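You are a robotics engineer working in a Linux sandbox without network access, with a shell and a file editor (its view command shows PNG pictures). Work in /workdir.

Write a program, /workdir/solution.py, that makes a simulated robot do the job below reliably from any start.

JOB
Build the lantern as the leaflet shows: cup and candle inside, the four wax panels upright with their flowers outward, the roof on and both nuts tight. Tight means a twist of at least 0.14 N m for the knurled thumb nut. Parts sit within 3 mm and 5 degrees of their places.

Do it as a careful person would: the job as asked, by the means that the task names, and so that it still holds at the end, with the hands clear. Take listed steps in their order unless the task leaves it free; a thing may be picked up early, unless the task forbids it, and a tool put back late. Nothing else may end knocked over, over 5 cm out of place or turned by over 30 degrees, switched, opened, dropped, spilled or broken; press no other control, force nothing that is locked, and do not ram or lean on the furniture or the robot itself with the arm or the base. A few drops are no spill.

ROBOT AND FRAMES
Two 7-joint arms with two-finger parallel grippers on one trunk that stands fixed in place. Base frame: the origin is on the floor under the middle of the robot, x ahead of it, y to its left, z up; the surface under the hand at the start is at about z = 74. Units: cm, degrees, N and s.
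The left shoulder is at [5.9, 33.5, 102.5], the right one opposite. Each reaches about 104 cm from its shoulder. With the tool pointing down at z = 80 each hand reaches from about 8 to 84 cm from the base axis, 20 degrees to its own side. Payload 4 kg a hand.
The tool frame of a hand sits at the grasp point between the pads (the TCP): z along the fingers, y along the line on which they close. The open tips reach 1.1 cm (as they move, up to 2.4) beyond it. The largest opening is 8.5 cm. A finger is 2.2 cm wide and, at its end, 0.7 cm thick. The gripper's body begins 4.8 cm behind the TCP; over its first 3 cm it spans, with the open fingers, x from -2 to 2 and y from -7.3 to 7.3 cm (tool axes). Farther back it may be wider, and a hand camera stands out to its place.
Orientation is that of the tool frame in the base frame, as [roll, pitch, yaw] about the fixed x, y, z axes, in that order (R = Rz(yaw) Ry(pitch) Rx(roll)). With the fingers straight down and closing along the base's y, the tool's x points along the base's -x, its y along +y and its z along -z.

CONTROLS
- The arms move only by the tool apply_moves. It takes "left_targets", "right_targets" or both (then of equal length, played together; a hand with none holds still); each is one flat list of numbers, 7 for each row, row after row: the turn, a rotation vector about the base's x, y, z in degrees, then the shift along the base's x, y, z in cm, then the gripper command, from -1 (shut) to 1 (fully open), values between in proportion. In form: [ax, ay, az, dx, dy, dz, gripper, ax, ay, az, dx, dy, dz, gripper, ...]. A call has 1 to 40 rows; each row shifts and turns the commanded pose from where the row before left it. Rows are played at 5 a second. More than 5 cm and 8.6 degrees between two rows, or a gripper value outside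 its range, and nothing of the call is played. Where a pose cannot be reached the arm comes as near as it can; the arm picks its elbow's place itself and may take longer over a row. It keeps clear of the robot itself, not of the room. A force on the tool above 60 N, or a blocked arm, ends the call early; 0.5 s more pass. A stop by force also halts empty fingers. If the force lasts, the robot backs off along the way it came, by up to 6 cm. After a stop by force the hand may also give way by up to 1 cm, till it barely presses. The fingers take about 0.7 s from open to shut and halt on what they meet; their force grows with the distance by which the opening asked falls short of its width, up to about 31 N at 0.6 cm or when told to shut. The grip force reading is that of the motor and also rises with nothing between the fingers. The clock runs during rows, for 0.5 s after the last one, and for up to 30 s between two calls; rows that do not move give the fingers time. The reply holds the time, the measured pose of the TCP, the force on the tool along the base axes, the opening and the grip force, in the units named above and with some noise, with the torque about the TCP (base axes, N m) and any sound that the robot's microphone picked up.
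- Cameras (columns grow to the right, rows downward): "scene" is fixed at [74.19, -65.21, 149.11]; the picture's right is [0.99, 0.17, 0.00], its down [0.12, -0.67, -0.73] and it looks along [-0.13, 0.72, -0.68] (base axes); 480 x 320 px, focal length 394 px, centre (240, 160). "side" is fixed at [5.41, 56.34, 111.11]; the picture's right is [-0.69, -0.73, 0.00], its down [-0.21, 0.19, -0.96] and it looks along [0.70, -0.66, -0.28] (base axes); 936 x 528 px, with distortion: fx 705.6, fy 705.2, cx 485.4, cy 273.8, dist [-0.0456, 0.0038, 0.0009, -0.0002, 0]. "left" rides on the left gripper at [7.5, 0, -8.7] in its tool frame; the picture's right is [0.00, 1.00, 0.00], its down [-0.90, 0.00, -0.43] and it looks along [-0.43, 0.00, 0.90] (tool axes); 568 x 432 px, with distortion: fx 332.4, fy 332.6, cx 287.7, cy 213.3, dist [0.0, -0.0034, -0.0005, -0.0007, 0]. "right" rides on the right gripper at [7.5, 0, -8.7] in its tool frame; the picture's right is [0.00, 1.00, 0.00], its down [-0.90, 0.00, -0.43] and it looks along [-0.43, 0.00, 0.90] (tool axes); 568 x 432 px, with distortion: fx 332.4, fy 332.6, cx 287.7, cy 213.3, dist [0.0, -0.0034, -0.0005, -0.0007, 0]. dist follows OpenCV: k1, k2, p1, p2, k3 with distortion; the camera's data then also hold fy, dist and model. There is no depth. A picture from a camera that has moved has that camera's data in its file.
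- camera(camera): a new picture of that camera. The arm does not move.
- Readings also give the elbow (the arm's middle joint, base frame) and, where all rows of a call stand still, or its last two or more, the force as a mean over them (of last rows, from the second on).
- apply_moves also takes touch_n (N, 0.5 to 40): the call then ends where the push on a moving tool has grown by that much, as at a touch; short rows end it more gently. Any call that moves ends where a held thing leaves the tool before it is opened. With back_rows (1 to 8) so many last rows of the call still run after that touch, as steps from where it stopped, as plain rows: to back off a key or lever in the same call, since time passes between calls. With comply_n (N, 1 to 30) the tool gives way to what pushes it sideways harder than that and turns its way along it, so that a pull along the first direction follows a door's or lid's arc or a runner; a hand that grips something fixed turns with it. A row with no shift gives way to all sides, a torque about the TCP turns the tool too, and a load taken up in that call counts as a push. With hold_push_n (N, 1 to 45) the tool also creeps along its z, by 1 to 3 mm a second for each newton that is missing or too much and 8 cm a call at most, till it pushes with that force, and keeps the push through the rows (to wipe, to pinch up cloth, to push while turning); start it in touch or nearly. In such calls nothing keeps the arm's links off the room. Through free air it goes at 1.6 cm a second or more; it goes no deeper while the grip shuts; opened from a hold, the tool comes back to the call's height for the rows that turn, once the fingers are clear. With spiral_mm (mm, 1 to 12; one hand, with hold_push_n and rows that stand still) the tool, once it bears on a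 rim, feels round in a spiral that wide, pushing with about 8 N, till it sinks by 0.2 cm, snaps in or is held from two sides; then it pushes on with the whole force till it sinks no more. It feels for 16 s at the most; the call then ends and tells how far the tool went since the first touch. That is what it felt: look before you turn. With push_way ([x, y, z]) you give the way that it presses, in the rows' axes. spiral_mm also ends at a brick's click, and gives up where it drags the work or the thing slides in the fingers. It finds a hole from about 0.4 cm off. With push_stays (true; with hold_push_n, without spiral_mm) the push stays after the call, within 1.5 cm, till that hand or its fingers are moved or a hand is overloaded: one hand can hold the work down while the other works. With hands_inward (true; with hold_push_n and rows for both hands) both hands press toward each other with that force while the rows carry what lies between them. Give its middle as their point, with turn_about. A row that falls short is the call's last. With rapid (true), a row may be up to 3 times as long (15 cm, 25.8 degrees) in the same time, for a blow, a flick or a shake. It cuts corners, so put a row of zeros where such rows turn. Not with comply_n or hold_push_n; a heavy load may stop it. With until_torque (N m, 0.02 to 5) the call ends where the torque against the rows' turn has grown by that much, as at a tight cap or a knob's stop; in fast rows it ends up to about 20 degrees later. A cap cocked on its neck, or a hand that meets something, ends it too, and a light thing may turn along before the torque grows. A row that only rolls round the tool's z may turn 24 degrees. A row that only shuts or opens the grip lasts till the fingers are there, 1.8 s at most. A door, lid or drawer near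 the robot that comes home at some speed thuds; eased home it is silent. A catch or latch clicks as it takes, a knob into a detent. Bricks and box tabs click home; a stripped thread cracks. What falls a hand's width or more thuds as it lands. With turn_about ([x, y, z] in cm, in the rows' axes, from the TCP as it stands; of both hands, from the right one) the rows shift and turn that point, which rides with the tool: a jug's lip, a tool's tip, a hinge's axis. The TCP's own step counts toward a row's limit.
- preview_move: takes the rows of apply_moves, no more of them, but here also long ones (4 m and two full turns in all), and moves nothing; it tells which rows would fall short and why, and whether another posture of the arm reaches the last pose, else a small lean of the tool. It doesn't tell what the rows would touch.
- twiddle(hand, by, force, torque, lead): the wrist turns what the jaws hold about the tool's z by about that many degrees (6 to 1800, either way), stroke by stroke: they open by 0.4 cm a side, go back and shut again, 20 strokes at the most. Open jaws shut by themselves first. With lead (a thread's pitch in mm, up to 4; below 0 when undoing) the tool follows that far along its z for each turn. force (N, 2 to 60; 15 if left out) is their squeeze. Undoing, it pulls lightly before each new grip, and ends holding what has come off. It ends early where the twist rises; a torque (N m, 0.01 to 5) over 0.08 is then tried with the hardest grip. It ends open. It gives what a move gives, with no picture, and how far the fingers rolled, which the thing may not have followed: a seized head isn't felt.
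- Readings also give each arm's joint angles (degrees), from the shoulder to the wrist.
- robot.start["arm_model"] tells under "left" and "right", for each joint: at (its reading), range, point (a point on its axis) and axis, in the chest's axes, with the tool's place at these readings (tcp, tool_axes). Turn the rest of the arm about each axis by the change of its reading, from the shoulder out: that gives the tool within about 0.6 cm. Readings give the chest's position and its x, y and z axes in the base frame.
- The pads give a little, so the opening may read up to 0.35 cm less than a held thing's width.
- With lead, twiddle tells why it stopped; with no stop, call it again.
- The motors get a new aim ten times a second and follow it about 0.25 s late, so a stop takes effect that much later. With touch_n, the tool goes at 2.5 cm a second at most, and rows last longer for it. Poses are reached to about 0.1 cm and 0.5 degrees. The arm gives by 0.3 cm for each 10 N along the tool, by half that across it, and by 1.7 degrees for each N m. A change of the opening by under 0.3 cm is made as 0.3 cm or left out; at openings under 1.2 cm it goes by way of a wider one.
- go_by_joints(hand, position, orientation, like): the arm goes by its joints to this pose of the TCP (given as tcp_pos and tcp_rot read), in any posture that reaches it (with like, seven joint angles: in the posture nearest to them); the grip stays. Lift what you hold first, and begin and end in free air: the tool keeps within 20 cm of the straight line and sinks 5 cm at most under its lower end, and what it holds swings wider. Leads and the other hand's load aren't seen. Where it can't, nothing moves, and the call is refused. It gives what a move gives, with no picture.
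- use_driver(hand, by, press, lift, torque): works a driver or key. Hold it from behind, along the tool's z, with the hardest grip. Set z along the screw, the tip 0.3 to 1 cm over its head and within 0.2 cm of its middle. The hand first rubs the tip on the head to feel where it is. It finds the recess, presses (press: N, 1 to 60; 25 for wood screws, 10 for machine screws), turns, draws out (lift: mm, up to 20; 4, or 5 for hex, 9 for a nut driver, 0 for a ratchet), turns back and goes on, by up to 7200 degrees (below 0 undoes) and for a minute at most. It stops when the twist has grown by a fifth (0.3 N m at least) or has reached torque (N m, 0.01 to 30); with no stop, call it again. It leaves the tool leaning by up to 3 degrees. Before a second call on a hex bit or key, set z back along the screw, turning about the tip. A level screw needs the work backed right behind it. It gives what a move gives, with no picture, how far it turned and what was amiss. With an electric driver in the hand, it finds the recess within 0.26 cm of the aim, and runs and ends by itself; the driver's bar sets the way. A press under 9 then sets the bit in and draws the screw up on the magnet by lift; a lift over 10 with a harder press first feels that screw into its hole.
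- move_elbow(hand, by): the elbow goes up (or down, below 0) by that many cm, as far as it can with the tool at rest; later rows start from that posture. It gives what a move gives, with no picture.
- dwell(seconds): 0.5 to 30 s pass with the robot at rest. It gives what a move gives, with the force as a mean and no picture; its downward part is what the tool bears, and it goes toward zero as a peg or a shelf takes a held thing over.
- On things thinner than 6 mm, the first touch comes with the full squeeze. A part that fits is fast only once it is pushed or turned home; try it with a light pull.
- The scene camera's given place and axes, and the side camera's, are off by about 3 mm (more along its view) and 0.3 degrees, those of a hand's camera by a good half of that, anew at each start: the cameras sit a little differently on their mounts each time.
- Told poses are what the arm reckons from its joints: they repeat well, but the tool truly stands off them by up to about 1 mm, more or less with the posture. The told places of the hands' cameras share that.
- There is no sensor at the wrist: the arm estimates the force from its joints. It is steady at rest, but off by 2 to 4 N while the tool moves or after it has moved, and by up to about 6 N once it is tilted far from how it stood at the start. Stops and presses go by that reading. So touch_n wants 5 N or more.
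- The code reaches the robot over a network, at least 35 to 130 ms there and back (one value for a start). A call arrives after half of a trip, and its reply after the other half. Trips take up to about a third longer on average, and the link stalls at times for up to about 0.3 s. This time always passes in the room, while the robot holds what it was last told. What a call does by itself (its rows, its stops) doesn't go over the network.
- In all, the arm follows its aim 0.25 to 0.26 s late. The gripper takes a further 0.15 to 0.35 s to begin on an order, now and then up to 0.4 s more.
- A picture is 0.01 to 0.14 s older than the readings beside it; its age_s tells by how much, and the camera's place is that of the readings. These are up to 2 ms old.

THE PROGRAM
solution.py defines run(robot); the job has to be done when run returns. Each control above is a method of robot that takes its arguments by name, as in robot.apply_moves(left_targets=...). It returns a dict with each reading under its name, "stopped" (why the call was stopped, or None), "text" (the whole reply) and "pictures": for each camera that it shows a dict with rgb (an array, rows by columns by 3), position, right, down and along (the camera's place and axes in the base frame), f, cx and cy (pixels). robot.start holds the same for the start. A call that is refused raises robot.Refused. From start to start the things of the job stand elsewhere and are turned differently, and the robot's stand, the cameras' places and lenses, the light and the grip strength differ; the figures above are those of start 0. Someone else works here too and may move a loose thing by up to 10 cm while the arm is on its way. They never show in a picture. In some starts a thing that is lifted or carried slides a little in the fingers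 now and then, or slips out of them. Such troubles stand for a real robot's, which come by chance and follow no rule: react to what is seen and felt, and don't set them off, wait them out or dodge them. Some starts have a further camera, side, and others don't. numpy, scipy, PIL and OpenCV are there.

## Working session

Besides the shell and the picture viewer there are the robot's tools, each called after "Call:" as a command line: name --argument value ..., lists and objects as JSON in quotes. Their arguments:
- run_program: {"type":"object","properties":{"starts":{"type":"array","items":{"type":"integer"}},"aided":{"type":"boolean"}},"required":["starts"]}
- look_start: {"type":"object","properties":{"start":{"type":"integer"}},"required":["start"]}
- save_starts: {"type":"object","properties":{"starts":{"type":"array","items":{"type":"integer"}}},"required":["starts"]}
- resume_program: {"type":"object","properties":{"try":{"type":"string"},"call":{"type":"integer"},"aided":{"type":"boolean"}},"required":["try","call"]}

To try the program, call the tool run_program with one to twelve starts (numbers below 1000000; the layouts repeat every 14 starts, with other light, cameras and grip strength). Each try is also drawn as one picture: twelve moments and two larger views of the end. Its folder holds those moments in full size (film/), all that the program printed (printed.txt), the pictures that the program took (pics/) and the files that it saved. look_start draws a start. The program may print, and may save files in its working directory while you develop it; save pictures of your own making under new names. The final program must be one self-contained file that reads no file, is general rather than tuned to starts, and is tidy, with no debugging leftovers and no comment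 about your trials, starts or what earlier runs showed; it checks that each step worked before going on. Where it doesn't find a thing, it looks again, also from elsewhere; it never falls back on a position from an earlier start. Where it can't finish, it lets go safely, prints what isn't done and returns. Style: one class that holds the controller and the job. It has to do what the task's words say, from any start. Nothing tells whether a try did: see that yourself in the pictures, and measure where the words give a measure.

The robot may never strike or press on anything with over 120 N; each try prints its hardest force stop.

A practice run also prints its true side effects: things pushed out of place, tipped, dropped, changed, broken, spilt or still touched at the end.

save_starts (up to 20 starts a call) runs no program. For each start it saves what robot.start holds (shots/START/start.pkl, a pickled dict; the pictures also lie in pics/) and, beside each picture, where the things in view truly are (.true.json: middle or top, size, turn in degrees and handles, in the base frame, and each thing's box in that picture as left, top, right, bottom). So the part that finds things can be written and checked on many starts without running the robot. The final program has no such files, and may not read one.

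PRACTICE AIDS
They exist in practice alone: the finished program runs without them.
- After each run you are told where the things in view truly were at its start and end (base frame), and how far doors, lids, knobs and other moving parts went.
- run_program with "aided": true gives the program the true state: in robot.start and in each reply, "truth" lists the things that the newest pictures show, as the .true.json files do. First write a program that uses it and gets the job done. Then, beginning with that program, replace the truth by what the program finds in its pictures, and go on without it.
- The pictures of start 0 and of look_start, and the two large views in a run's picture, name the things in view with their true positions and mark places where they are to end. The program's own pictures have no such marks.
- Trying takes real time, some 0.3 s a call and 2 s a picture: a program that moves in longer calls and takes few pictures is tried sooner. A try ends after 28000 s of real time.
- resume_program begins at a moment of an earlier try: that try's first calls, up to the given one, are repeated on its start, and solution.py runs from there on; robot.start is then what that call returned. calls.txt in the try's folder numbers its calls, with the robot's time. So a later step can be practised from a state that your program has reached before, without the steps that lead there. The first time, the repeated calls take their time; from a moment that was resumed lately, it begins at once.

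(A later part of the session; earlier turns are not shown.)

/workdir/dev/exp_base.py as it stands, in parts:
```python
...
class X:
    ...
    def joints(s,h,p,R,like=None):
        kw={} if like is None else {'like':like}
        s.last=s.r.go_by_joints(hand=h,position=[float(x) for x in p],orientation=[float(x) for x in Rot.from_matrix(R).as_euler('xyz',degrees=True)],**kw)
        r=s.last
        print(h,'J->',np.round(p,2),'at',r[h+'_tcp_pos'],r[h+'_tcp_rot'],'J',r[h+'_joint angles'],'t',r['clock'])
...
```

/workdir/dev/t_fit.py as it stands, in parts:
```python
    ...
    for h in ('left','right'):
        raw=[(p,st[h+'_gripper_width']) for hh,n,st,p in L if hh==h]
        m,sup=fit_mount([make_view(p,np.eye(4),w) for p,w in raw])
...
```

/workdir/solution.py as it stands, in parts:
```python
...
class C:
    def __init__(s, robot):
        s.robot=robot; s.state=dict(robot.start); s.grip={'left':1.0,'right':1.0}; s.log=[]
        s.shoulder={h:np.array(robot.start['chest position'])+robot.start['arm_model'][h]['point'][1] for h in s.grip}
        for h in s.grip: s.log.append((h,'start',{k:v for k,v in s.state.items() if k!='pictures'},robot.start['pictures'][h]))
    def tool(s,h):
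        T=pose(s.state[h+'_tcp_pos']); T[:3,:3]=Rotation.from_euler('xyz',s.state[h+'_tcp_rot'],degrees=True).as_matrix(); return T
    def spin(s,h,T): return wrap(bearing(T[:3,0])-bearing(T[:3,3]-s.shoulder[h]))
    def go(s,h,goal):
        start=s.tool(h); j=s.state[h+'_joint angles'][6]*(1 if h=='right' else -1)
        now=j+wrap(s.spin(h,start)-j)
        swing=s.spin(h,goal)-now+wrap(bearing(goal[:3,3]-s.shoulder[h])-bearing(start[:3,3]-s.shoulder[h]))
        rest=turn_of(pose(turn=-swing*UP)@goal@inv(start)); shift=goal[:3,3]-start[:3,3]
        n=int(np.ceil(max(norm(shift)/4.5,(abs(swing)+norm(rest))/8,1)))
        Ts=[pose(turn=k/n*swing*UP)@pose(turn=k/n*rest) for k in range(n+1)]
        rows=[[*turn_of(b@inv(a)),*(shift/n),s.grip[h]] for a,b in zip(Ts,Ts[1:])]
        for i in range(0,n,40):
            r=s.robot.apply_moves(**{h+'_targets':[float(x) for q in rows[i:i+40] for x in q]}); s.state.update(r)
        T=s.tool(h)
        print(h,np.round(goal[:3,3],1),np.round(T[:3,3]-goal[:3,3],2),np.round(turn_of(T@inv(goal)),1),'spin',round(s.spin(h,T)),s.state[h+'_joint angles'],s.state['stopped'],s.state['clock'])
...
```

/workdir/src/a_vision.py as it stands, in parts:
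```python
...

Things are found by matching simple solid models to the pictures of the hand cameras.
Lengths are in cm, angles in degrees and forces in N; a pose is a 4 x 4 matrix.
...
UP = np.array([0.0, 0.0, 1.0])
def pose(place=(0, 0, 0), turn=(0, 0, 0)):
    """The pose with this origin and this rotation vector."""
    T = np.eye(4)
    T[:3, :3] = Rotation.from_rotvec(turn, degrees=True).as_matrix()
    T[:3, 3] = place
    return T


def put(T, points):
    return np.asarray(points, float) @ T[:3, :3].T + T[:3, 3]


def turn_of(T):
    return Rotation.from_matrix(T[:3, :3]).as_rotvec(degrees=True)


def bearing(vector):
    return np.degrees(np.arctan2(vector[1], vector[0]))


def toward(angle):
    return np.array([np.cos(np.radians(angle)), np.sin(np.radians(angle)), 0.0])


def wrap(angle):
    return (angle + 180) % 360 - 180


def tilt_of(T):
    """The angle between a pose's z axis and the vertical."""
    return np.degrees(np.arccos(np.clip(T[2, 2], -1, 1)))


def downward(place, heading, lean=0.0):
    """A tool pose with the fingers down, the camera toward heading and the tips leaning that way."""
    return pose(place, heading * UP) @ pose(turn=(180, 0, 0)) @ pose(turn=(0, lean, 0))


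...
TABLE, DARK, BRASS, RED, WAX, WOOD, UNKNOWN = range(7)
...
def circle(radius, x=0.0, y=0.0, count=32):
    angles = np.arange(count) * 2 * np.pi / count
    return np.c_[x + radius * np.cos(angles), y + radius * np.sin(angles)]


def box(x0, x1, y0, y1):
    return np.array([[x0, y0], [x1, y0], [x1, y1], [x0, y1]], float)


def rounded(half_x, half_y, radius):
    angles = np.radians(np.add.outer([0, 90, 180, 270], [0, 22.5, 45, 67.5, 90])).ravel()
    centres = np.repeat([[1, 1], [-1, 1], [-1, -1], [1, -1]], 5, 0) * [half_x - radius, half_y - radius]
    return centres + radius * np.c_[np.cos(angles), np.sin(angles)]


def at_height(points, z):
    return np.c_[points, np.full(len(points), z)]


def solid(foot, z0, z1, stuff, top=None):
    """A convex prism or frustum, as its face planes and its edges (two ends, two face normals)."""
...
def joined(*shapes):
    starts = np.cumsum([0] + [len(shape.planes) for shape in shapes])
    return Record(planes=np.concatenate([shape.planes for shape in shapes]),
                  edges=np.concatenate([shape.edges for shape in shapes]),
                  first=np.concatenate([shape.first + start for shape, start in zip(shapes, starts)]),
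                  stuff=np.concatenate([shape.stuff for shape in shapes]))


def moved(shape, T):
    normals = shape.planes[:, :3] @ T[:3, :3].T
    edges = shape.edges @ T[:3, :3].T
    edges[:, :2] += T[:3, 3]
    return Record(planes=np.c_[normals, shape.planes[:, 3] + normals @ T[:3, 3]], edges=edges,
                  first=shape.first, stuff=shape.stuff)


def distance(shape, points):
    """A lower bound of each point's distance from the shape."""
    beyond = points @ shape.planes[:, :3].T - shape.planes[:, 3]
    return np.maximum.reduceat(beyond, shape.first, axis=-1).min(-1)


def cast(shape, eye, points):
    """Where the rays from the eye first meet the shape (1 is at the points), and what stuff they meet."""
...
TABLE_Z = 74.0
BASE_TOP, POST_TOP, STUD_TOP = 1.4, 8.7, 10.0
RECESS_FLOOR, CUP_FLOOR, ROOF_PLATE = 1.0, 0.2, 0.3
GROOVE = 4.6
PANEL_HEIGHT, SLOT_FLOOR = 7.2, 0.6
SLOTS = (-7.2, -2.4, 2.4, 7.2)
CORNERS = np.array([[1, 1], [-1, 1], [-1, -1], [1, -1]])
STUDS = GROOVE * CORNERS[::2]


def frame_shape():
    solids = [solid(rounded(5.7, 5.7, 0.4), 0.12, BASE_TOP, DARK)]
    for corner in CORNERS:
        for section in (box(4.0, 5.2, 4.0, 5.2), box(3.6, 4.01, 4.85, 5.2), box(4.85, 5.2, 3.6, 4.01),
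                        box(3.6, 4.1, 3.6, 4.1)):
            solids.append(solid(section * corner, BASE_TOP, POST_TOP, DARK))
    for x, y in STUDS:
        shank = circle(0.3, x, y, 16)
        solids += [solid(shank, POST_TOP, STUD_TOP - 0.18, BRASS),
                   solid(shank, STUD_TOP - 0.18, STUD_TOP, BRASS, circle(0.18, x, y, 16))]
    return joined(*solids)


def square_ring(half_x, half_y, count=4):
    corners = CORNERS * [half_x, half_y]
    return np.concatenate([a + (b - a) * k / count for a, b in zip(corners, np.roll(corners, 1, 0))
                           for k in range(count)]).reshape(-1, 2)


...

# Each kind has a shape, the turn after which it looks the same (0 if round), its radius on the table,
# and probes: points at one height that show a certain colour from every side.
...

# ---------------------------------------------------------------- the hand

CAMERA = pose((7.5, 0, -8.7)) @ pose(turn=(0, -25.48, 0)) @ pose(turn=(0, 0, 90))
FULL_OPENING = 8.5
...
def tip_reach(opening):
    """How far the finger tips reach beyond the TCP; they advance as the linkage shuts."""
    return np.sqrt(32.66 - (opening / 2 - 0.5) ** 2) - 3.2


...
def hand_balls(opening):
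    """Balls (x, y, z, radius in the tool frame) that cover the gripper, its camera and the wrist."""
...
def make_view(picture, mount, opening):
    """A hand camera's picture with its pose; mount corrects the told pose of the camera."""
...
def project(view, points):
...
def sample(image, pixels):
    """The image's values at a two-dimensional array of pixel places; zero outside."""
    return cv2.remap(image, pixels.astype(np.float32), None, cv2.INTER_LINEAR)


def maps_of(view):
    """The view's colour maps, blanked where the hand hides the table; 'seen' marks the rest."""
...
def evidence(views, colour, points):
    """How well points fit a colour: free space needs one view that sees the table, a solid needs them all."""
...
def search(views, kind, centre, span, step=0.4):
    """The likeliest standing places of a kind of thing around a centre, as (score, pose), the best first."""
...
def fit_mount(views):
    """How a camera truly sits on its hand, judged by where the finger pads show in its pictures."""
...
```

View /tmp/a.png

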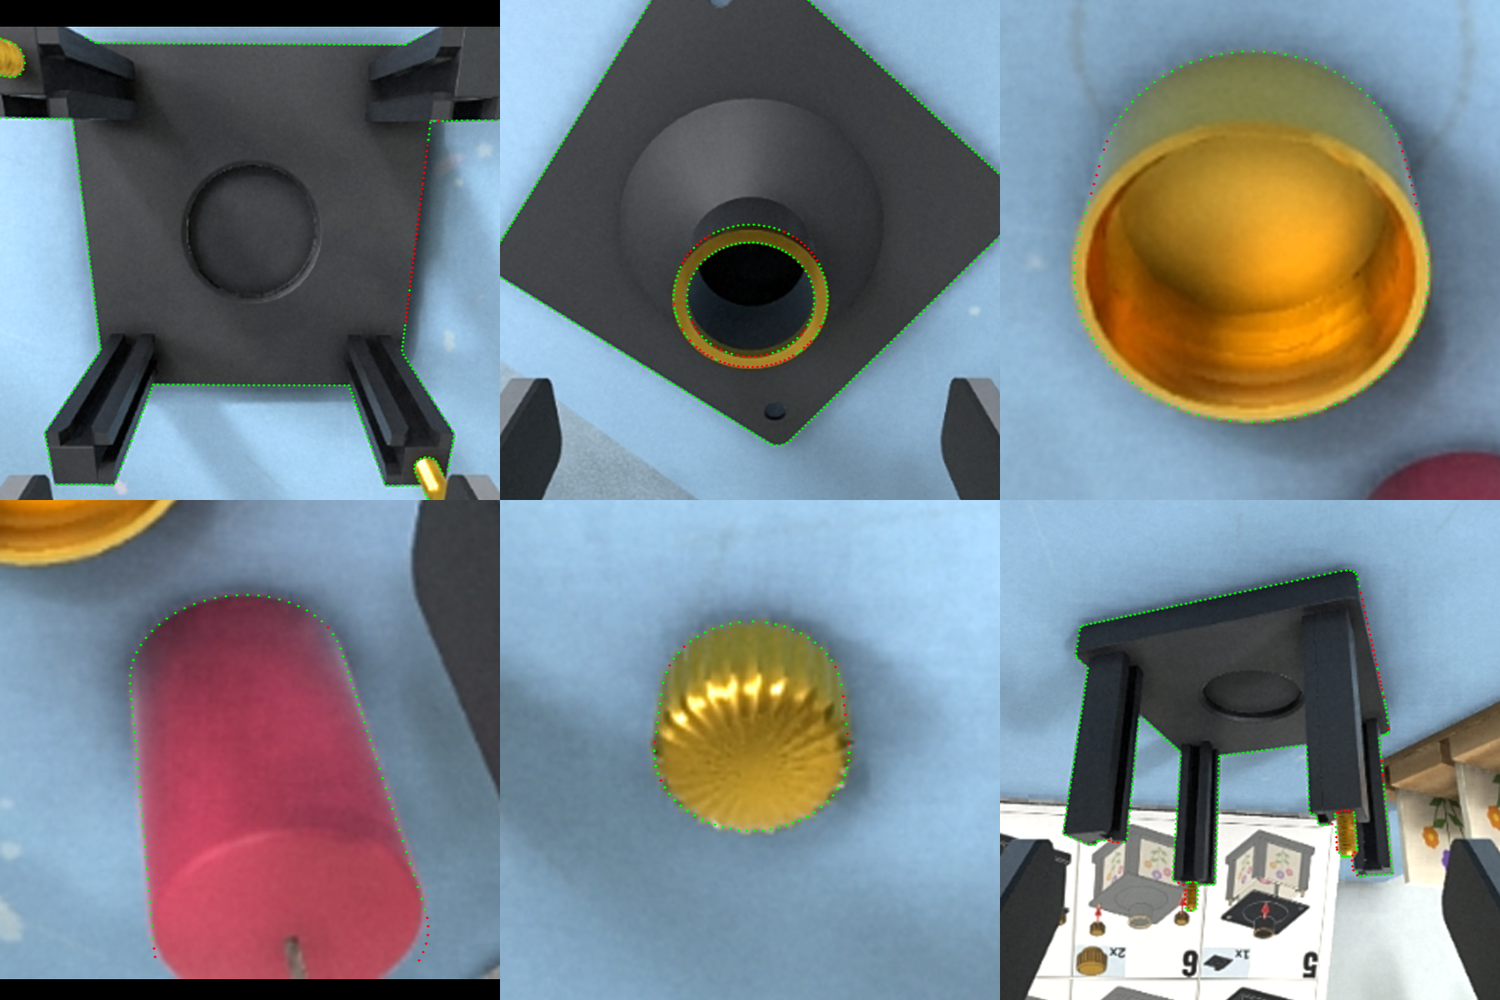

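```bash
cd /workdir && python - <<'E'
import re
s=open('src/a_vision.py').read()
a=s.index("# Each kind has a shape")
b=s.index("# ---------------------------------------------------------------- the hand")
new='''# Each kind has a shape, its height, the turn after which it looks the same (0 if round), its radius on the
# table, and probes: points at one height that show a certain colour from every side.
KINDS = {
    'leaflet': Record(
        shape=solid(box(-21, 21, 0, 19.5), 0, 26.5, UNKNOWN, box(-21, 21, 18.5, 19.5)),
        height=26.5, period=360, radius=21.0,
        probes=[('pale', 0.6, row(-20, 20, 0.7, 15)), ('solid', 6.0, row(-20, 20, 5.5, 9)),
                ('solid', 0.0, row(-19, 19, 9.0, 9)), ('free', 0.0, row(-20, 20, -1.2, 15)),
                ('free', 0.0, np.array([[-22.5, 1.0], [22.5, 1.0], [-22.5, 4.0], [22.5, 4.0]]))]),
    'frame': Record(
        shape=frame_shape(), height=STUD_TOP, period=180, radius=8.0,
        probes=[('dark', 0.8, np.r_[square_ring(5.0, 5.0), circle(2.0, count=4)]),
                ('dark', 5.0, GROOVE * CORNERS), ('dark', 7.8, GROOVE * CORNERS), ('warm', 9.3, STUDS),
                ('free', 0.0, square_ring(7.0, 7.0))]),
    'block': Record(
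        shape=joined(*[solid(box(-4.8, 4.8, y0, y1), 0, 2.0, WOOD) for y0, y1 in
                       ((-9.2, -7.58), (-6.82, -2.78), (-2.02, 2.02), (2.78, 6.82), (7.58, 9.2))]),
        height=2.0, period=180, radius=10.4,
        probes=[('timber', 1.8, square_ring(4.3, 8.7, 6)),
                ('warm', 1.8, np.concatenate([row(-3, 3, y, 3) for y in (-8.5, -4.8, 0, 4.8, 8.5)])),
                ('free', 0.0, square_ring(5.9, 10.3, 6))]),
    'roof': Record(
        shape=joined(solid(rounded(5.8, 5.8, 0.5), 0, ROOF_PLATE, DARK),
                     solid(circle(3.6), ROOF_PLATE, 1.8, DARK, circle(1.69)), solid(circle(1.69), 1.8, 4.3, DARK),
                     solid(circle(1.75), 4.3, 4.6, BRASS), solid(circle(1.45), 4.3, 4.601, DARK)),
        height=4.6, period=90, radius=8.0,
        probes=[('dark', 0.2, square_ring(5.1, 5.1)), ('warm', 4.5, circle(1.6, count=12)),
                ('dark', 4.5, circle(0.5, count=4)), ('free', 0.0, square_ring(6.8, 6.8))]),
    'cup': Record(
        shape=solid(circle(2.2), 0, 2.2, BRASS), height=2.2, period=0, radius=2.2,
        probes=[('gold', 1.0, circle(0.9, count=6)), ('warm', 1.8, circle(1.8, count=10)),
                ('free', 0.0, circle(3.4, count=12))]),
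    'candle': Record(
        shape=solid(circle(1.8), 0, 4.5, RED), height=5.4, period=0, radius=1.8,
        probes=[('red', 1.0, circle(1.2, count=8)), ('red', 4.0, circle(1.3, count=8)),
                ('free', 0.0, circle(3.2, count=12))]),
    'nut': Record(
        shape=joined(solid(circle(0.68), 0, 0.55, BRASS), solid(circle(1.03), 0.55, 1.55, BRASS),
                     solid(circle(1.03), 1.55, 1.7, BRASS, circle(0.9))),
        height=1.7, period=0, radius=1.05,
        probes=[('gold', 1.2, circle(0.3, count=3)), ('warm', 1.2, circle(0.7, count=6)),
                ('free', 0.0, circle(2.0, count=10)), ('free', 1.2, circle(1.7, count=10))]),
    'panel': Record(
        shape=moved(solid(rounded(3.95, 3.6, 0.08), -0.25, 0.25, WAX), pose((0, 0, 3.6), (90, 0, 0))),
        height=PANEL_HEIGHT, period=180, radius=4.0,
        probes=[('pale', 7.0, row(-3.5, 3.5, 0, 8))]),
}


def seats(place, quarters):
    return [pose(turn=90 * quarter * UP) @ pose(place) for quarter in quarters]


# How each part is held: its width between the pads, the heights of the finger tips and of the top of the hold
# above its foot, and where. How it is fitted: its seats in the frame, the turns about the vertical that a seat
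# allows, and the level in the frame at which it first meets its guide. A panel's flowers face its -y.
PARTS = {
    'frame': Record(width=1.6, tips=5.7, top=POST_TOP, holds=4.4 * CORNERS, headings=range(0, 360, 90)),
    'cup': Record(width=4.4, tips=0.8, top=2.2, holds=[(0, 0)], headings=range(0, 360, 15),
                  seats=seats((0, 0, RECESS_FLOOR), [0]), turns=(0, 90, 180, 270), entry=BASE_TOP),
    'candle': Record(width=3.6, tips=2.5, top=4.4, holds=[(0, 0)], headings=range(0, 360, 15),
                     seats=seats((0, 0, RECESS_FLOOR + CUP_FLOOR), [0]), turns=(0, 90, 180, 270),
                     entry=RECESS_FLOOR + 2.2),
    'panel': Record(width=0.5, tips=5.0, top=PANEL_HEIGHT, holds=[(0, 0)], headings=(0, 180),
                    seats=seats((0, -GROOVE, BASE_TOP), range(4)), turns=(0,), entry=POST_TOP),
    'roof': Record(width=3.45, tips=2.3, top=4.6, holds=[(0, 0)], headings=range(0, 360, 15),
                   seats=seats((0, 0, POST_TOP), [0]), turns=(0, 180), entry=STUD_TOP),
    'nut': Record(width=2.08, tips=0.5, top=1.6, holds=[(0, 0)], headings=range(0, 360, 15),
                  seats=seats((GROOVE, GROOVE, POST_TOP + ROOF_PLATE), [0, 2]), turns=(0, 90, 180, 270),
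                  entry=STUD_TOP),
}

'''
s=s[:a]+new+s[b:]
s+='''

def flower_share(views, T, side, around):
    """How much of a panel's face (side is -1 or 1 along its y) is coloured, and how many pixels show it."""
    xs, zs = np.meshgrid(np.linspace(-2.8, 2.8, 15), np.linspace(3.6, 6.2, 8))
    points = put(T, np.c_[xs.ravel(), np.full(xs.size, 0.26 * side), zs.ravel()])
    coloured = area = 0.0
    for view in views:
        eye = view.T[:3, 3]
        rays = eye - points
        facing = side * rays @ T[:3, 1] / norm(rays, axis=1)
        pixels = project(view, points)[None]
        shown = (facing > 0.2) & (sample(maps_of(view)['seen'], pixels)[0] > 0.9)
        shown &= cast(joined(*around), eye, points)[0] > 0.99
        weight = shown * 0.15 * facing * (view.focal[0] / norm(rays, axis=1)) ** 2
        red, green, blue = np.log(sample(view.rgb, pixels)[0] + 12).T
        coloured += weight @ ((red - green > 0.2) | (blue - green > 0.15))
        area += weight.sum()
    return coloured / max(area, 1), area


def spot_contrast(view, points, inner, outer):
    """For each point of a level face, how much the colour within inner differs from the ring at outer."""
    def colours(radius):
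        ring = points[:, None] + at_height(circle(radius, count=8), 0)
        return sample(view.rgb, project(view, ring))

    seen = sample(maps_of(view)['seen'], project(view, points)[None])[0] > 0.9
    return seen * norm(colours(inner).mean(1) - np.median(colours(outer), 1), axis=1)
'''
open('src/a_vision.py','w').write(s)
E
cat > src/b_job.py <<'E'


# ---------------------------------------------------------------- the controller and the job

HANDS = ('left', 'right')
WRIST = 30.95           # from the TCP back to the wrist's centre
ARM_REACH = 72.0        # from the shoulder to the wrist's centre, short of a straight arm
SPIN_LIMIT = 160        # of the last joint, less what the elbow's place may add
HIGH = 106.0            # a height of the TCP at which the hand passes over everything
FINGER_PLAY = 0.8       # between a pad and a part as the hand comes down
NUT_PITCH = 1.0         # mm
NUT_TORQUE = 0.22       # N m; the job asks for 0.14
PANELS = ('panel 1', 'panel 2', 'panel 3', 'panel 4')
STEPS = ('cup', 'candle', *PANELS, 'roof', 'nut 1', 'nut 2')

# Where the hands look from, as (hand, distance and bearing from its shoulder, lean), in rounds.
LOOKOUTS = ((('left', 50, -23, 12), ('left', 70, -18, 25), ('right', 52, 22, 12), ('right', 76, 15, 25)),
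            (('left', 48, -48, 5), ('left', 56, -4, 15), ('left', 76, -32, 32), ('right', 46, 45, 5),
             ('right', 62, -3, 20), ('right', 74, 30, 32)))


class Trouble(Exception):
    """A step did not go as it should."""


def kind_of(name):
    return name.split()[0]


def raised(T, height):
    return pose(height * UP) @ T


class LanternBuilder:
    def __init__(self, robot):
        self.robot = robot
        self.readings = dict(robot.start)
        chest = np.array(robot.start['chest position'])
        self.shoulder = {hand: chest + robot.start['arm_model'][hand]['point'][1] for hand in HANDS}
        self.finger_order = {hand: 1.0 for hand in HANDS}
        self.mount = {hand: np.eye(4) for hand in HANDS}
        self.things = {}        # name: what carries it (None, a hand or a thing) and its pose on that
        self.table = None       # half-planes within which there surely is table
        self.done = []

    # ------------------------------------------------------------ the arms

    def order(self, control, **arguments):
        """Calls a control, keeps its readings and tells why it stopped, if it did."""
        reply = getattr(self.robot, control)(**arguments)
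        self.readings.update(reply)
        return reply['stopped']

    def tool(self, hand):
        T = pose(self.readings[hand + '_tcp_pos'])
        T[:3, :3] = Rotation.from_euler('xyz', self.readings[hand + '_tcp_rot'], degrees=True).as_matrix()
        return T

    def opening(self, hand):
        return self.readings[hand + '_gripper_width']

    def azimuth(self, hand, T):
        return bearing(T[:3, 3] - self.shoulder[hand])

    def spin(self, hand, T):
        """About how far the last joint is turned in a pose."""
        return wrap(bearing(T[:3, 0]) - self.azimuth(hand, T))

    def to_wrist(self, hand, T):
        return T[:3, 3] - WRIST * T[:3, 2] - self.shoulder[hand]

    def reaches(self, hand, T):
        return 25 < norm(self.to_wrist(hand, T)) <= ARM_REACH and abs(self.spin(hand, T)) <= SPIN_LIMIT

    def within_reach(self, hand, T):
        """The pose, drawn in toward the shoulder if it lies too far out."""
        wrist = self.to_wrist(hand, T)
        excess = norm(wrist[:2]) - np.sqrt((ARM_REACH + 0.4) ** 2 - wrist[2] ** 2)
        return pose(-max(excess, 0) * toward(bearing(wrist))) @ T

    def rows(self, hand, start, goal, pace, swing=0.0):
        """Rows from one pose to another, pace cm long at most; swing is their turn about the vertical."""
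        shift = goal[:3, 3] - start[:3, 3]
        rest = turn_of(pose(turn=-swing * UP) @ goal @ inv(start))
        count = int(np.ceil(max(norm(shift) / pace, (abs(swing) + norm(rest)) / 8.0, 1)))
        turns = [pose(turn=k / count * swing * UP) @ pose(turn=k / count * rest) for k in range(count + 1)]
        return [[*turn_of(after @ inv(before)), *(shift / count), self.finger_order[hand]]
                for before, after in zip(turns, turns[1:])]

    def still(self, hand, count=1):
        return [[0.0] * 6 + [self.finger_order[hand]]] * count

    def play(self, hand, rows, **options):
        """Plays rows and tells whether a touch that was asked for ended them."""
        for first in range(0, len(rows), 40):
            targets = [float(number) for row in rows[first:first + 40] for number in row]
            stopped = self.order('apply_moves', **{hand + '_targets': targets}, **options)
            if self.load(hand) and self.opening(hand) < PARTS[kind_of(self.load(hand))].width - 0.4:
                del self.things[self.load(hand)]
                raise Trouble('a part slipped out of the fingers')
            if stopped and 'touch_n' in options:
                return True
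            if stopped:
                raise Trouble(stopped)
        return False

    def move(self, hand, goal, pace=2.0, **options):
        return self.play(hand, self.rows(hand, self.tool(hand), goal, pace), **options)

    def set_fingers(self, hand, opening):
        self.finger_order[hand] = min(2 * opening / FULL_OPENING - 1, 1.0)
        self.play(hand, self.still(hand))

    def travel(self, hand, goal, level=None):
        """Goes up to a level, over to the goal and down, turning the way that the last joint allows."""
        start = self.tool(hand)
        level = self.free_level(hand) if level is None else level
        up, over = [self.within_reach(hand, raised(T, max(level - T[2, 3], 0))) for T in (start, goal)]
        joint = self.readings[hand + '_joint angles'][6] * (1 if hand == 'right' else -1)
        spin = joint + wrap(self.spin(hand, up) - joint)
        swing = self.spin(hand, over) - spin + wrap(self.azimuth(hand, over) - self.azimuth(hand, up))
        self.play(hand, self.rows(hand, start, up, 2.5) + self.rows(hand, up, over, 3.5, swing)
                  + self.rows(hand, over, self.within_reach(hand, goal), 2.5) + self.still(hand))

    def approach(self, hand, goal, point):
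        """Comes down to a pose in short steps that take out the arm's error at a point of the tool."""
        self.move(hand, raised(goal, 1.0))
        height = 1.0
        for step in (0.5, 0.3, 0.2, 0.0, 0.0):
            error = put(raised(goal, height), point) - put(self.tool(hand), point)
            if step == 0 and norm(error[:2]) < 0.03:
                break
            self.play(hand, [[0, 0, 0, *(0.7 * error - step * UP), self.finger_order[hand]]])
            height -= step

    def lower(self, hand, stages, force):
        """Goes down by stages of (depth, pace) until something resists; tells whether it did."""
        rows = [row for depth, pace in stages if depth > 0
                for row in self.rows(hand, np.eye(4), pose(-depth * UP), pace)]
        return self.play(hand, rows, touch_n=force)

    def park(self, hand):
        """Puts a hand aside with its elbow up, where it is out of the other hand's way."""
        home = downward((*(self.shoulder[hand][:2] + (41, 0)), HIGH - 2), 0)
        if norm(self.tool(hand)[:3, 3] - home[:3, 3]) > 1:
            self.travel(hand, home, HIGH - 2)
        if abs(self.readings[hand + '_joint angles'][2]) > 10:
            self.order('go_by_joints', hand=hand, position=home[:3, 3].tolist(), orientation=[180.0, 0.0, 0.0],
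                       like=[0.0, 15.0, 0.0, 90.0, 0.0, 75.0, 0.0])

    def take_over(self, hand):
        """Makes room for a hand to work."""
        self.park(HANDS[1 - HANDS.index(hand)])

    # ------------------------------------------------------------ what is known of the things

    def where(self, name):
        if name is None:
            return np.eye(4)
        if name in HANDS:
            return self.tool(name)
        return self.where(self.things[name].carrier) @ self.things[name].local

    def record(self, name, T, carrier=None):
        self.things[name] = Record(carrier=carrier, local=inv(self.where(carrier)) @ T)

    def carried_by(self, carrier):
        return [name for name, thing in self.things.items() if thing.carrier == carrier]

    def load(self, hand):
        return next(iter(self.carried_by(hand)), None)

    def shapes(self, *but):
        return [moved(KINDS[kind_of(name)].shape, self.where(name)) for name in self.things if name not in but]

    def top_of(self, name):
        return self.where(name)[2, 3] + KINDS[kind_of(name)].height

    def free_level(self, hand):
        """The height of the TCP at which the hand and its load pass over the things on the table."""
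        load = self.load(hand)
        below = self.tool(hand)[2, 3] - self.where(load)[2, 3] if load else 2.5
        return max(self.top_of(name) for name in self.things if name not in (load, 'leaflet')) + 2.0 + below

    def clearance(self, tool, opening, obstacles):
        balls = hand_balls(opening)
        return np.min(distance(obstacles, put(tool, balls[:, :3])) - balls[:, 3])

    # ------------------------------------------------------------ looking

    def look(self, hand):
        return make_view(self.robot.camera(camera=hand)['pictures'][hand], self.mount[hand], self.opening(hand))

    def calibrate(self, hand, views):
        """Finds how the hand's camera sits on its mount and corrects the views."""
        mount, support = fit_mount(views)
        if support > 0.3:
            self.mount[hand] = mount
        for view in views:
            view.T = view.tool @ CAMERA @ self.mount[hand]

    def sight(self, views, name, slack, least=0.5, pivot=None):
        """Refines a thing's pose and tells whether it shows about where it is thought to be."""
        kind = KINDS[kind_of(name)]
        slack = np.array(slack, float) * [1, 1, 1, 1, 1, kind.period > 0]
        match = fit(views, kind.shape, self.where(name), slack, self.shapes(name), pivot)
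        if match.support >= least:
            self.record(name, match.T, self.things[name].carrier)
        return match.support >= least

    def find(self, views, name):
        """Searches the whole table for a thing that stands on it."""
        kind = kind_of(name)
        self.things.pop(name, None)
        for score, T in search(views, kind, (66, 0), 46):
            taken = self.things and distance(joined(*self.shapes()), put(T, [[0, 0, 1.0]]))[0] < 0.7
            if score > (0.92 if kind == 'leaflet' else 0.74) and not taken:
                self.record(name, T)
                if kind == 'leaflet' or self.sight(views, name, (1, 1, 0, 0, 0, 5), 0.25):
                    return
                del self.things[name]

    def find_panels(self, views):
        """Finds the panels that stand in the block, and on which side each has its flowers."""
        names = [name for name in PANELS if name not in self.done]
        slots = [self.where('block') @ pose((0, y, SLOT_FLOOR)) for y in SLOTS]
        colour, z, points = KINDS['panel'].probes[0]
        filled = [T for T in slots if evidence(views, colour, put(T, at_height(points, z))[None]).mean() > 0.5]
        for name, T in zip(names, filled):
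            self.record(name, T, 'block')
        for name, T in zip(names, filled):
            (front, front_area), (back, back_area) = [flower_share(views, T, side, self.shapes(name))
                                                      for side in (-1, 1)]
            if max(front_area, back_area) < 100:
                del self.things[name]
            elif (front < 0.08) if front_area > back_area else (back > 0.08):
                self.record(name, T @ pose(turn=180 * UP), 'block')

    def survey(self, views=()):
        """Looks over the table from above, from more places if need be, and finds all that is not yet fitted."""
        views = list(views)
        loose = [name for name in ('leaflet', 'frame', 'block', 'roof', 'cup', 'candle', 'nut 1', 'nut 2')
                 if name not in self.done]
        for lookouts in LOOKOUTS:
            for hand in HANDS:
                self.take_over(hand)
                self.set_fingers(hand, FULL_OPENING)
                own = []
                for _, reach, angle, lean in (lookout for lookout in lookouts if lookout[0] == hand):
                    place = self.shoulder[hand] + reach * toward(angle)
                    self.travel(hand, downward((*place[:2], HIGH), angle, lean), HIGH)
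                    own.append(self.look(hand))
                if self.table is None:
                    self.calibrate(hand, own)
                views += own
            frame = self.things.get('frame')
            self.things = {name: self.things[name] for name in self.things if name in self.done}
            if self.done:
                self.things['frame'] = frame
            for name in loose:
                if name != 'frame' or not (self.done and self.sight(views, name, (1, 1, 0, 0, 0, 5), 0.3)):
                    self.find(views, name)
            if 'block' in self.things:
                self.find_panels(views)
            missing = [name for name in (*loose, *PANELS) if name not in self.things]
            if not missing:
                break
        if self.table is None and len(self.things) > 3:
            corners = np.concatenate([shape.edges[:, 0] for shape in self.shapes()])
            self.table = ConvexHull(corners[corners[:, 2] < TABLE_Z + 1, :2]).equations

    # ------------------------------------------------------------ planning

    def grips(self, name, leans=(0,)):
        """The poses in which the tool can hold a part."""
        part, T = PARTS[kind_of(name)], self.where(name)
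        for lean in leans:
            sine = np.sin(np.radians(lean))
            for hold in part.holds:
                for heading in part.headings:
                    tips = np.r_[hold, part.tips + 0.7 * sine] + 0.55 * (part.top - part.tips) * sine * toward(heading)
                    yield T @ downward(tips, heading, lean) @ pose((0, 0, -tip_reach(part.width)))

    def hover_over(self, name, grip):
        """The pose from which the hand looks at a part before it takes it."""
        part = PARTS[kind_of(name)]
        return grip @ pose((0, 0, part.tips - KINDS[kind_of(name)].height - 3.0))

    def good_grips(self, name, leans=(0,)):
        """(cost, hand, grip) for each grip that a hand reaches without touching other things."""
        obstacles = joined(*self.shapes(name))
        opening = PARTS[kind_of(name)].width + 2 * FINGER_PLAY
        found = []
        for grip in self.grips(name, leans):
            hover = self.hover_over(name, grip)
            hands = [hand for hand in HANDS if self.reaches(hand, grip) and self.reaches(hand, hover)]
            room = min(self.clearance(T, opening, obstacles) for T in (grip, hover)) if hands else 0
            if room > 0.2:
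                found += [(self.strain(hand, grip) + 3 * max(2.0 - room, 0) ** 2 + (180 - tilt_of(grip)) / 5, hand, grip)
                          for hand in hands]
        return found

    def strain(self, hand, T):
        """A cost that grows toward the arm's limits."""
        return (self.spin(hand, T) / 100) ** 2 + (max(norm(self.to_wrist(hand, T)) - 64, 0) / 5) ** 2

    def free_seats(self, name):
        """The poses in the frame that a part may still take."""
        part = PARTS[kind_of(name)]
        filled = [self.things[other].local[:3, 3] for other in self.done if kind_of(other) == kind_of(name)]
        return [seat @ pose(turn=turn * UP) for seat in part.seats for turn in part.turns
                if all(norm(seat[:3, 3] - place) > 2 for place in filled)]

    def serves(self, hand, name, tool):
        """Whether a hand reaches a pose in which it has seated a part, and the way down to it."""
        part = PARTS[kind_of(name)]
        rise = max(part.entry, POST_TOP) + 1.5 - part.seats[0][2, 3]
        return self.reaches(hand, tool) and self.reaches(hand, raised(tool, rise))

    def ways_to_fit(self, name):
        """(cost, hand, grip, seat) for each way to take a part and seat it with one hand."""
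        kind, frame, ways = kind_of(name), self.where('frame'), []
        for cost, hand, grip in self.good_grips(name):
            hold = inv(self.where(name)) @ grip
            heading = bearing(hold[:3, 0])
            if kind == 'roof' and abs(wrap(4 * heading)) > 1:
                continue
            if kind != 'panel':
                hold = pose(turn=-heading * UP) @ hold
            ways += [(cost + self.strain(hand, frame @ seat @ hold), hand, grip, seat)
                     for seat in self.free_seats(name) if self.serves(hand, name, frame @ seat @ hold)]
        return ways

    def crew(self, frame):
        """The hands that can seat every part in a frame that stands so; none if the panels cannot be fitted."""
        hands = [hand for hand in HANDS if norm(frame[:2, 3] - self.shoulder[hand][:2]) <= 63.5]
        panels = [name for name in PANELS if name not in self.done and name in self.things]
        return hands

    def set_downs(self, name, turns):
        """Poses on the table, clear of the other things, where a thing can be set down; with their gaps."""
        T = self.where(name)
        half = {'frame': 5.7, 'roof': 5.8}.get(name)
        rim = square_ring(half, half, 8) if half else circle(KINDS[kind_of(name)].radius, count=12)
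        cover = at_height(np.r_[rim, 0.66 * rim, 0.33 * rim], 0.2)
        grid = np.stack(np.meshgrid(np.arange(25, 90.0), np.arange(-45, 45.0)), -1).reshape(-1, 2)
        grid = grid[np.max(grid @ self.table[:, :2].T + self.table[:, 2], 1) < -0.6 * (half or 2)]
        others = [other for other in self.carried_by(None) if other != name]
        for turn in turns:
            turned = pose(turn=(bearing(T[:3, 0]) + turn) * UP)
            points = at_height(grid, TABLE_Z)[:, None] + put(turned, cover)
            gaps = np.min([self.gaps(other, points) for other in others], (0, 2))
            yield from ((pose((*place, TABLE_Z)) @ turned, gap) for place, gap in zip(grid, gaps) if gap > 1.5)

    def gaps(self, name, points):
        """The distances, seen from above, between points and a thing on the table."""
        x, y, _ = np.moveaxis(put(inv(self.where(name)), points), -1, 0)
        half = {'frame': (5.7, 5.7), 'roof': (5.8, 5.8), 'block': (4.8, 9.2), 'leaflet': (21, 10)}.get(name)
        if half is None:
            return np.hypot(x, y) - KINDS[kind_of(name)].radius
        y = y - 10 * (name == 'leaflet')
        return np.hypot(np.maximum(abs(x) - half[0], 0), np.maximum(abs(y) - half[1], 0))

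    def lift_needed(self, name, goal):
        """How high a thing has to be lifted to pass straight to a goal."""
        start, radius = self.where(name), KINDS[kind_of(name)].radius
        path = np.linspace(start[:3, 3], goal[:3, 3], 12)[1:]
        met = [other for other in self.carried_by(None) if other != name and self.gaps(other, path).min() < radius + 0.5]
        return 1.5 + max([self.top_of(each) - TABLE_Z for other in met for each in (other, *self.carried_by(other))],
                         default=0.0)

    # ------------------------------------------------------------ handling

    def pick(self, hand, name, grip):
        """Looks at a part from close by, takes it and checks that it is between the pads."""
        part = PARTS[kind_of(name)]
        hold = inv(self.where(name)) @ grip
        self.take_over(hand)
        self.travel(hand, self.hover_over(name, grip))
        self.set_fingers(hand, part.width + 2 * FINGER_PLAY)
        if not self.sight([self.look(hand)], name, (0.5, 0.5, 0.03, 0, 0, 2)):
            raise Trouble(f'the {name} is no longer where it was')
        grip = self.where(name) @ hold
        self.move(hand, self.hover_over(name, grip) @ pose((0, 0, 2.0)))
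        if self.move(hand, grip, 0.4, touch_n=8) and norm(self.tool(hand)[:3, 3] - grip[:3, 3]) > 0.3:
            raise Trouble(f'the fingers met something on their way to the {name}')
        self.set_fingers(hand, 0)
        if abs(self.opening(hand) - part.width + 0.1) > 0.3:
            raise Trouble(f'the fingers missed the {name}')
        T = self.where(name)
        off_centre = put(inv(self.tool(hand)), put(T, put(hold, [0, 0, 0])))[1]
        self.record(name, pose(-off_centre * self.tool(hand)[:3, 1]) @ T, hand)

    def release(self, hand, carrier=None):
        """Lets go of the load where it stands and draws the fingers clear of it."""
        name = self.load(hand)
        self.record(name, self.where(name), carrier)
        self.set_fingers(hand, PARTS[kind_of(name)].width + 2 * FINGER_PLAY)
        self.play(hand, self.rows(hand, self.tool(hand), self.hover_over(name, self.tool(hand)), 1.0) + self.still(hand))

    def check_load(self, view, hand):
        """Measures how the load sits between the pads."""
        name = self.load(hand)
        grip_point = self.tool(hand) @ pose((0, 0, 1.2))
        turn = 0.3 if kind_of(name) == 'panel' else 3
        kind = KINDS[kind_of(name)]
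        match = fit([view], kind.shape, self.where(name), (0.3, 0.1, 0.2, 0.3, 1, turn * (kind.period > 0)),
                    self.shapes(name), grip_point)
        if match.support < 0.4:
            raise Trouble(f'the {name} does not sit right in the fingers')
        self.record(name, match.T, hand)

    def shift(self, name, worth):
        """Moves a thing to the free place on the table that is best by worth(pose); None rules a place out."""
        start = self.where(name)
        places = [(worth(T), gap, T) for T, gap in self.set_downs(name, (0, -22, 22, 45) if name in KINDS and KINDS[name].period else (0,))]
        places = sorted([(cost + 3 * max(4.0 - gap, 0) ** 2 + 0.5 * norm(T[:3, 3] - start[:3, 3])
                          + 0.05 * norm(turn_of(T @ inv(start))) + 2 * self.lift_needed(name, T), T)
                         for cost, gap, T in places if cost is not None], key=lambda place: place[0])
        grips = sorted(self.good_grips(name, (0, 10, 20, 30, 40, 50)), key=lambda way: way[0])
        obstacles = joined(*self.shapes(name))
        opening = PARTS[kind_of(name)].width + 2 * FINGER_PLAY
        for _, goal in places[:200]:
            lift = self.lift_needed(name, goal)
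            for _, hand, grip in grips[:12]:
                end = goal @ inv(start) @ grip
                if all(self.reaches(hand, T) for T in (end, raised(end, lift))) and self.clearance(end, opening, obstacles) > 1:
                    self.pick(hand, name, grip)
                    end = goal @ inv(self.things[name].local)
                    self.travel(hand, raised(end, 1.0), end[2, 3] + lift)
                    self.move(hand, raised(end, 0.05), 0.2)
                    self.release(hand)
                    return
        raise Trouble(f'there is no way to bring the {name} within reach')

    def seat(self, hand, name, seat):
        """Carries the load to its seat in the frame and lowers it in; tells how far above the seat it stopped."""
        kind, part = kind_of(name), PARTS[kind_of(name)]
        rise = max(part.entry, POST_TOP) + 2.0 - seat[2, 3]
        aside = pose((-3.5 if kind == 'roof' else 0, 0, 0))
        self.travel(hand, raised(self.where('frame') @ seat @ inv(self.things[name].local), rise) @ aside)
        view = self.look(hand)
        self.check_load(view, hand)
        if kind == 'nut':
            self.sight_stud(view, seat)
        elif not self.sight([view], 'frame', (0.5, 0.5, 0.15, 0.15, 0.15, 0.5 if kind == 'roof' else 2)):
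            raise Trouble('the frame is no longer where it was')
        hold = self.things[name].local
        frame = self.where('frame')
        goal = pose(put(frame, seat[:3, 3]), bearing((frame @ seat)[:3, 0]) * UP) @ inv(hold)
        depth = part.entry - seat[2, 3]
        self.move(hand, raised(goal, rise - 0.3))
        self.approach(hand, raised(goal, depth + 0.3), hold[:3, 3])
        first = min(depth, 0.6)
        self.lower(hand, [(0.3 + first, 0.15), (depth - first - 0.3, 0.4), (min(depth - first, 0.3) + 0.4, 0.12)], 7)
        return (self.tool(hand) @ hold)[2, 3] - put(frame, seat[:3, 3])[2]

    def sight_stud(self, view, seat):
        """Corrects the lantern's place by its roof, and then by the stud of one seat."""
        before = self.where('roof')
        match = fit([view], KINDS['roof'].shape, before, (0.5, 0.5, 0.1, 0.1, 0.1, 2), self.shapes('roof'))
        if match.support < 0.4:
            raise Trouble('the lantern is no longer where it was')
        self.record('frame', match.T @ inv(before) @ self.where('frame'))
        stud = self.where('frame') @ pose((*seat[:2, 3], 0))
        match = fit([view], STUD, stud, (0.15, 0.15, 0.02, 0, 0, 0), self.shapes('frame'), reaches=(5, 3, 2))
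        if match.support > 0.5:
            self.record('frame', match.T @ inv(stud) @ self.where('frame'))

    def turn_holes(self, hand):
        """Finds which corners of the held roof have the holes."""
        self.move(hand, raised(self.tool(hand), 3.0), 1.0)
        view = self.look(hand)
        self.check_load(view, hand)
        roof = self.where('roof')
        contrast = spot_contrast(view, put(roof, at_height(GROOVE * CORNERS, ROOF_PLATE / 2)), 0.12, 0.7)
        if contrast[1::2].max() > contrast[::2].max():
            self.record('roof', roof @ pose(turn=90 * UP), hand)

    def tighten(self, hand, name):
        for _ in range(3):
            self.order('twiddle', hand=hand, by=1800.0, force=20.0, torque=NUT_TORQUE, lead=NUT_PITCH)

    def install(self, name):
        """Takes a part to its place in the frame."""
        kind = kind_of(name)
        if not self.ways_to_fit(name):
            hands = self.crew(self.where('frame'))
            self.shift(name, lambda T: 0 if any(norm(T[:2, 3] - self.shoulder[hand][:2]) < 67 for hand in hands) else None)
        _, hand, grip, seat = min(self.ways_to_fit(name), key=lambda way: way[0])
        self.pick(hand, name, grip)
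        if not KINDS[kind].period:
            self.record(name, pose(self.where(name)[:3, 3], bearing(grip[:3, 0]) * UP), hand)
        if kind == 'roof':
            self.turn_holes(hand)
            tools = [(self.where('frame') @ each @ inv(self.things[name].local), each) for each in self.free_seats(name)]
            seat = min(tools, key=lambda way: self.strain(hand, way[0]))[1]
        gap = self.seat(hand, name, seat)
        if kind == 'nut':
            self.tighten(hand, name)
        self.release(hand, 'frame')
        self.done.append(name)
        self.sight([self.look(hand)], name, (0.2, 0.2, 0.2, 0, 0, 1))

    def ready_frame(self):
        """Moves the frame nearer if no hand can work at all its sides."""
        def worth(T):
            hands = self.crew(T)
            off_axis = abs(wrap(4 * (bearing(T[:3, 0]) - self.azimuth('left', T)))) / 4
            return None if 'left' not in hands or off_axis < 26 else 6 * (2 - len(hands))

        if worth(self.where('frame')) is None:
            self.shift('frame', worth)

    def build(self):
        for hand in sorted(HANDS, key=lambda hand: abs(self.tool(hand)[1, 3])):
            self.park(hand)
        self.survey()
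        self.ready_frame()
        for name in STEPS:
            self.install(name)
        for hand in HANDS:
            self.park(hand)


def run(robot):
    LanternBuilder(robot).build()
E
python - <<'E'
s=open('/workdir/src/a_vision.py').read()
a=s.index("def frame_shape():"); b=s.index("def square_ring")
s=s[:a]+'''STUD = joined(solid(circle(0.3, count=16), POST_TOP, STUD_TOP - 0.18, BRASS),
              solid(circle(0.3, count=16), STUD_TOP - 0.18, STUD_TOP, BRASS, circle(0.18, count=16)))


def frame_shape():
    sections = (box(4.0, 5.2, 4.0, 5.2), box(3.6, 4.01, 4.85, 5.2), box(4.85, 5.2, 3.6, 4.01), box(3.6, 4.1, 3.6, 4.1))
    return joined(solid(rounded(5.7, 5.7, 0.4), 0.12, BASE_TOP, DARK),
                  *[solid(section * corner, BASE_TOP, POST_TOP, DARK) for corner in CORNERS for section in sections],
                  *[moved(STUD, pose((x, y, 0))) for x, y in STUDS])


'''+s[b:]
s=s.replace("STUDS = GROOVE * CORNERS[::2]\n\n\nSTUD =","STUDS = GROOVE * CORNERS[::2]\nSTUD =")
open('/workdir/src/a_vision.py','w').write(s)
E
cat > dev/harness.py <<'E'


# ---- dev harness (not part of the final program)
import pickle, traceback, time as _time
np.set_printoptions(suppress=True, linewidth=200, precision=2)
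_LOG = open('log.txt', 'w'); _VIEWS = []; _B = [None]; _N = [0]
_SH={'lantern frame':'frame','candle cup':'cup','votive candle':'candle','flower wax panel':'panel','lantern roof':'roof','knurled thumb nut':'nut','slotted panel block':'block','lantern leaflet':'leaflet'}
def _w(*a):
    print(*a, file=_LOG); _LOG.flush()
def _f(a):
    if isinstance(a, np.ndarray) and a.shape == (4, 4):
        return f'<{a[:3,3]} y{bearing(a[:3,0]):.1f} t{min(tilt_of(a),180-tilt_of(a)):.1f}>'
    if isinstance(a, Record): return 'rec'
    if isinstance(a, (list, tuple)) and a and isinstance(a[0], Record): return f'{len(a)} recs'
    if isinstance(a, float): return f'{a:.2f}'
    if callable(a): return 'fn'
    return str(a)
_fit0 = fit
def fit(views, shape, T, slack, *a, **k):
    r = _fit0(views, shape, T, slack, *a, **k)
    kind = next((n for n, q in KINDS.items() if q.shape is shape), 'other')
    _w(f'      fit {kind} sup {r.support:.2f} n {r.count} d {r.T[:3,3]-T[:3,3]} r {turn_of(r.T@inv(T))} -> {_f(r.T)}')
    return r
class _Robot:
    def __init__(s, robot): s._r = robot; s.start = robot.start
    def __getattr__(s, name):
        f = getattr(s._r, name)
        if not callable(f) or name == 'Refused': return f
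        def g(**k):
            r = f(**k); _N[0] += 1
            if name == 'camera':
                b = _B[0]; tr = r.get('truth') or []
                tr = tr['things'] if isinstance(tr, dict) else tr
                _VIEWS.append(dict(hand=k['camera'], picture=r['pictures'][k['camera']], readings={q: v for q, v in b.readings.items() if q not in ('pictures', 'truth')},
                                   things={n: b.where(n) for n in b.things}, carriers={n: t.carrier for n, t in b.things.items()}, mount=dict(b.mount), truth=tr, call=_N[0]))
                _w(f'    #{_N[0]} VIEW {len(_VIEWS)-1}', ' '.join(f"{_SH.get(t['name'])}{t['centre']}y{t['yaw']:.0f}" + (f"t{t['tilt']}" if t.get('tilt') else '') for t in tr))
            else:
                h = k.get('hand') or ('left' if 'left_targets' in k else 'right')
                n = len(k.get(h + '_targets', [])) // 7
                if h + '_tcp_pos' in r:
                    _w(f"    #{_N[0]} {name[:5]} {h[0]} n{n} t{r['clock']} p{r[h+'_tcp_pos']} r{r[h+'_tcp_rot']} F{r[h+'_wrist_force']} w{r[h+'_gripper_width']} g{r[h+'_gripper_force']} J3,7 {r[h+'_joint angles'][2]},{r[h+'_joint angles'][6]}", (r['stopped'] or '')[:150])
                extra = [l for l in r['text'].split('\n') if not l.startswith(('left_', 'right_', 'clock', 'chest', 'stopped in row', 'left joints', 'right joints'))]
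                if extra: _w('        TEXT', ' | '.join(extra)[:900])
            return r
        return g
def _trace(name):
    f = getattr(LanternBuilder, name)
    def g(self, *a, **k):
        _w(f'  > {name}', *[_f(x) for x in a])
        try: r = f(self, *a, **k)
        except Trouble as e:
            _w(f'  ! {name}: {e}'); raise
        if r is not None and not isinstance(r, (list, Record)): _w(f'  < {name}', _f(r))
        return r
    setattr(LanternBuilder, name, g)
for _n in ('survey', 'pick', 'shift', 'seat', 'install', 'release', 'tighten', 'ready_frame', 'recover', 'inspect', 'set_down', 'right_up'):
    if hasattr(LanternBuilder, _n): _trace(_n)
def run(robot):
    b = _B[0] = LanternBuilder(_Robot(robot)); t = _time.process_time()
    try: b.build()
    except Exception:
        _w(traceback.format_exc()); print(traceback.format_exc()[-400:])
    _w('END', b.done, 'cpu', _time.process_time() - t, {n: _f(b.where(n)) for n in b.things})
    for v in _VIEWS:
        v['picture'] = dict(v['picture']); v['picture']['rgb'] = cv2.imencode('.png', v['picture']['rgb'])[1]
    pickle.dump(_VIEWS, open('views.pkl', 'wb'))
E
cat > mk.sh <<'E'
#!/bin/sh
cd /workdir
if [ "$1" = final ]; then cat src/a_vision.py src/b_job.py > solution.py; else cat src/a_vision.py src/b_job.py dev/harness.py $1 > solution.py; fi
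cat src/a_vision.py src/b_job.py > dev/sol.py
python -m py_compile solution.py && wc -l solution.py
E
chmod +x mk.sh && ./mk.sh
```

```text
1133 solution.py
```

Call:
run_program --starts '[2]' --aided true

```text
start 2: the program ran to its end; ended at 540 s after 216 calls; force stops 0; side effects: none; picture: runs/007_start2/film.png
truly, at the start (base frame, cm): lantern frame middle [56.0, 0.9, 79.0], turned 135.0 degrees; candle cup middle [62.3, 18.0, 75.1], turned 93.0 degrees; votive candle middle [54.0, -15.1, 76.7], turned 150.0 degrees; flower wax panel middle [39.8, 2.4, 78.2], turned -39.0 degrees; flower wax panel middle [42.8, 6.2, 78.2], turned -39.0 degrees; flower wax panel middle [45.8, 9.9, 78.2], turned -39.0 degrees; flower wax panel middle [48.8, 13.7, 78.2], turned -39.0 degrees; lantern roof middle [70.8, -4.2, 76.3], turned -139.0 degrees; knurled thumb nut middle [59.5, 26.9, 74.8], turned 136.0 degrees; knurled thumb nut middle [65.1, 5.2, 74.8], turned 59.0 degrees; slotted panel block middle [44.3, 8.0, 75.0], turned -39.0 degrees
truly, at the end (base frame, cm): lantern frame middle [54.1, -3.9, 79.0], turned 113.0 degrees; candle cup middle [54.1, -3.9, 76.0], turned 41.0 degrees; votive candle middle [54.1, -3.9, 77.8], turned 84.0 degrees; flower wax panel middle [63.0, -12.7, 74.7], turned 60.0 degrees; flower wax panel middle [58.4, -12.6, 74.2], turned 25.0 degrees; flower wax panel middle [55.9, -7.9, 79.0], turned 23.0 degrees; flower wax panel middle [50.0, -5.7, 79.0], turned -67.0 degrees; lantern roof middle [54.1, -4.0, 85.0], turned -66.0 degrees; knurled thumb nut middle [48.0, -1.6, 83.8], turned -128.0 degrees; knurled thumb nut middle [62.5, -6.4, 74.8], turned -73.0 degrees; slotted panel block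 middle [44.3, 8.0, 75.0], turned -39.0 degrees
```

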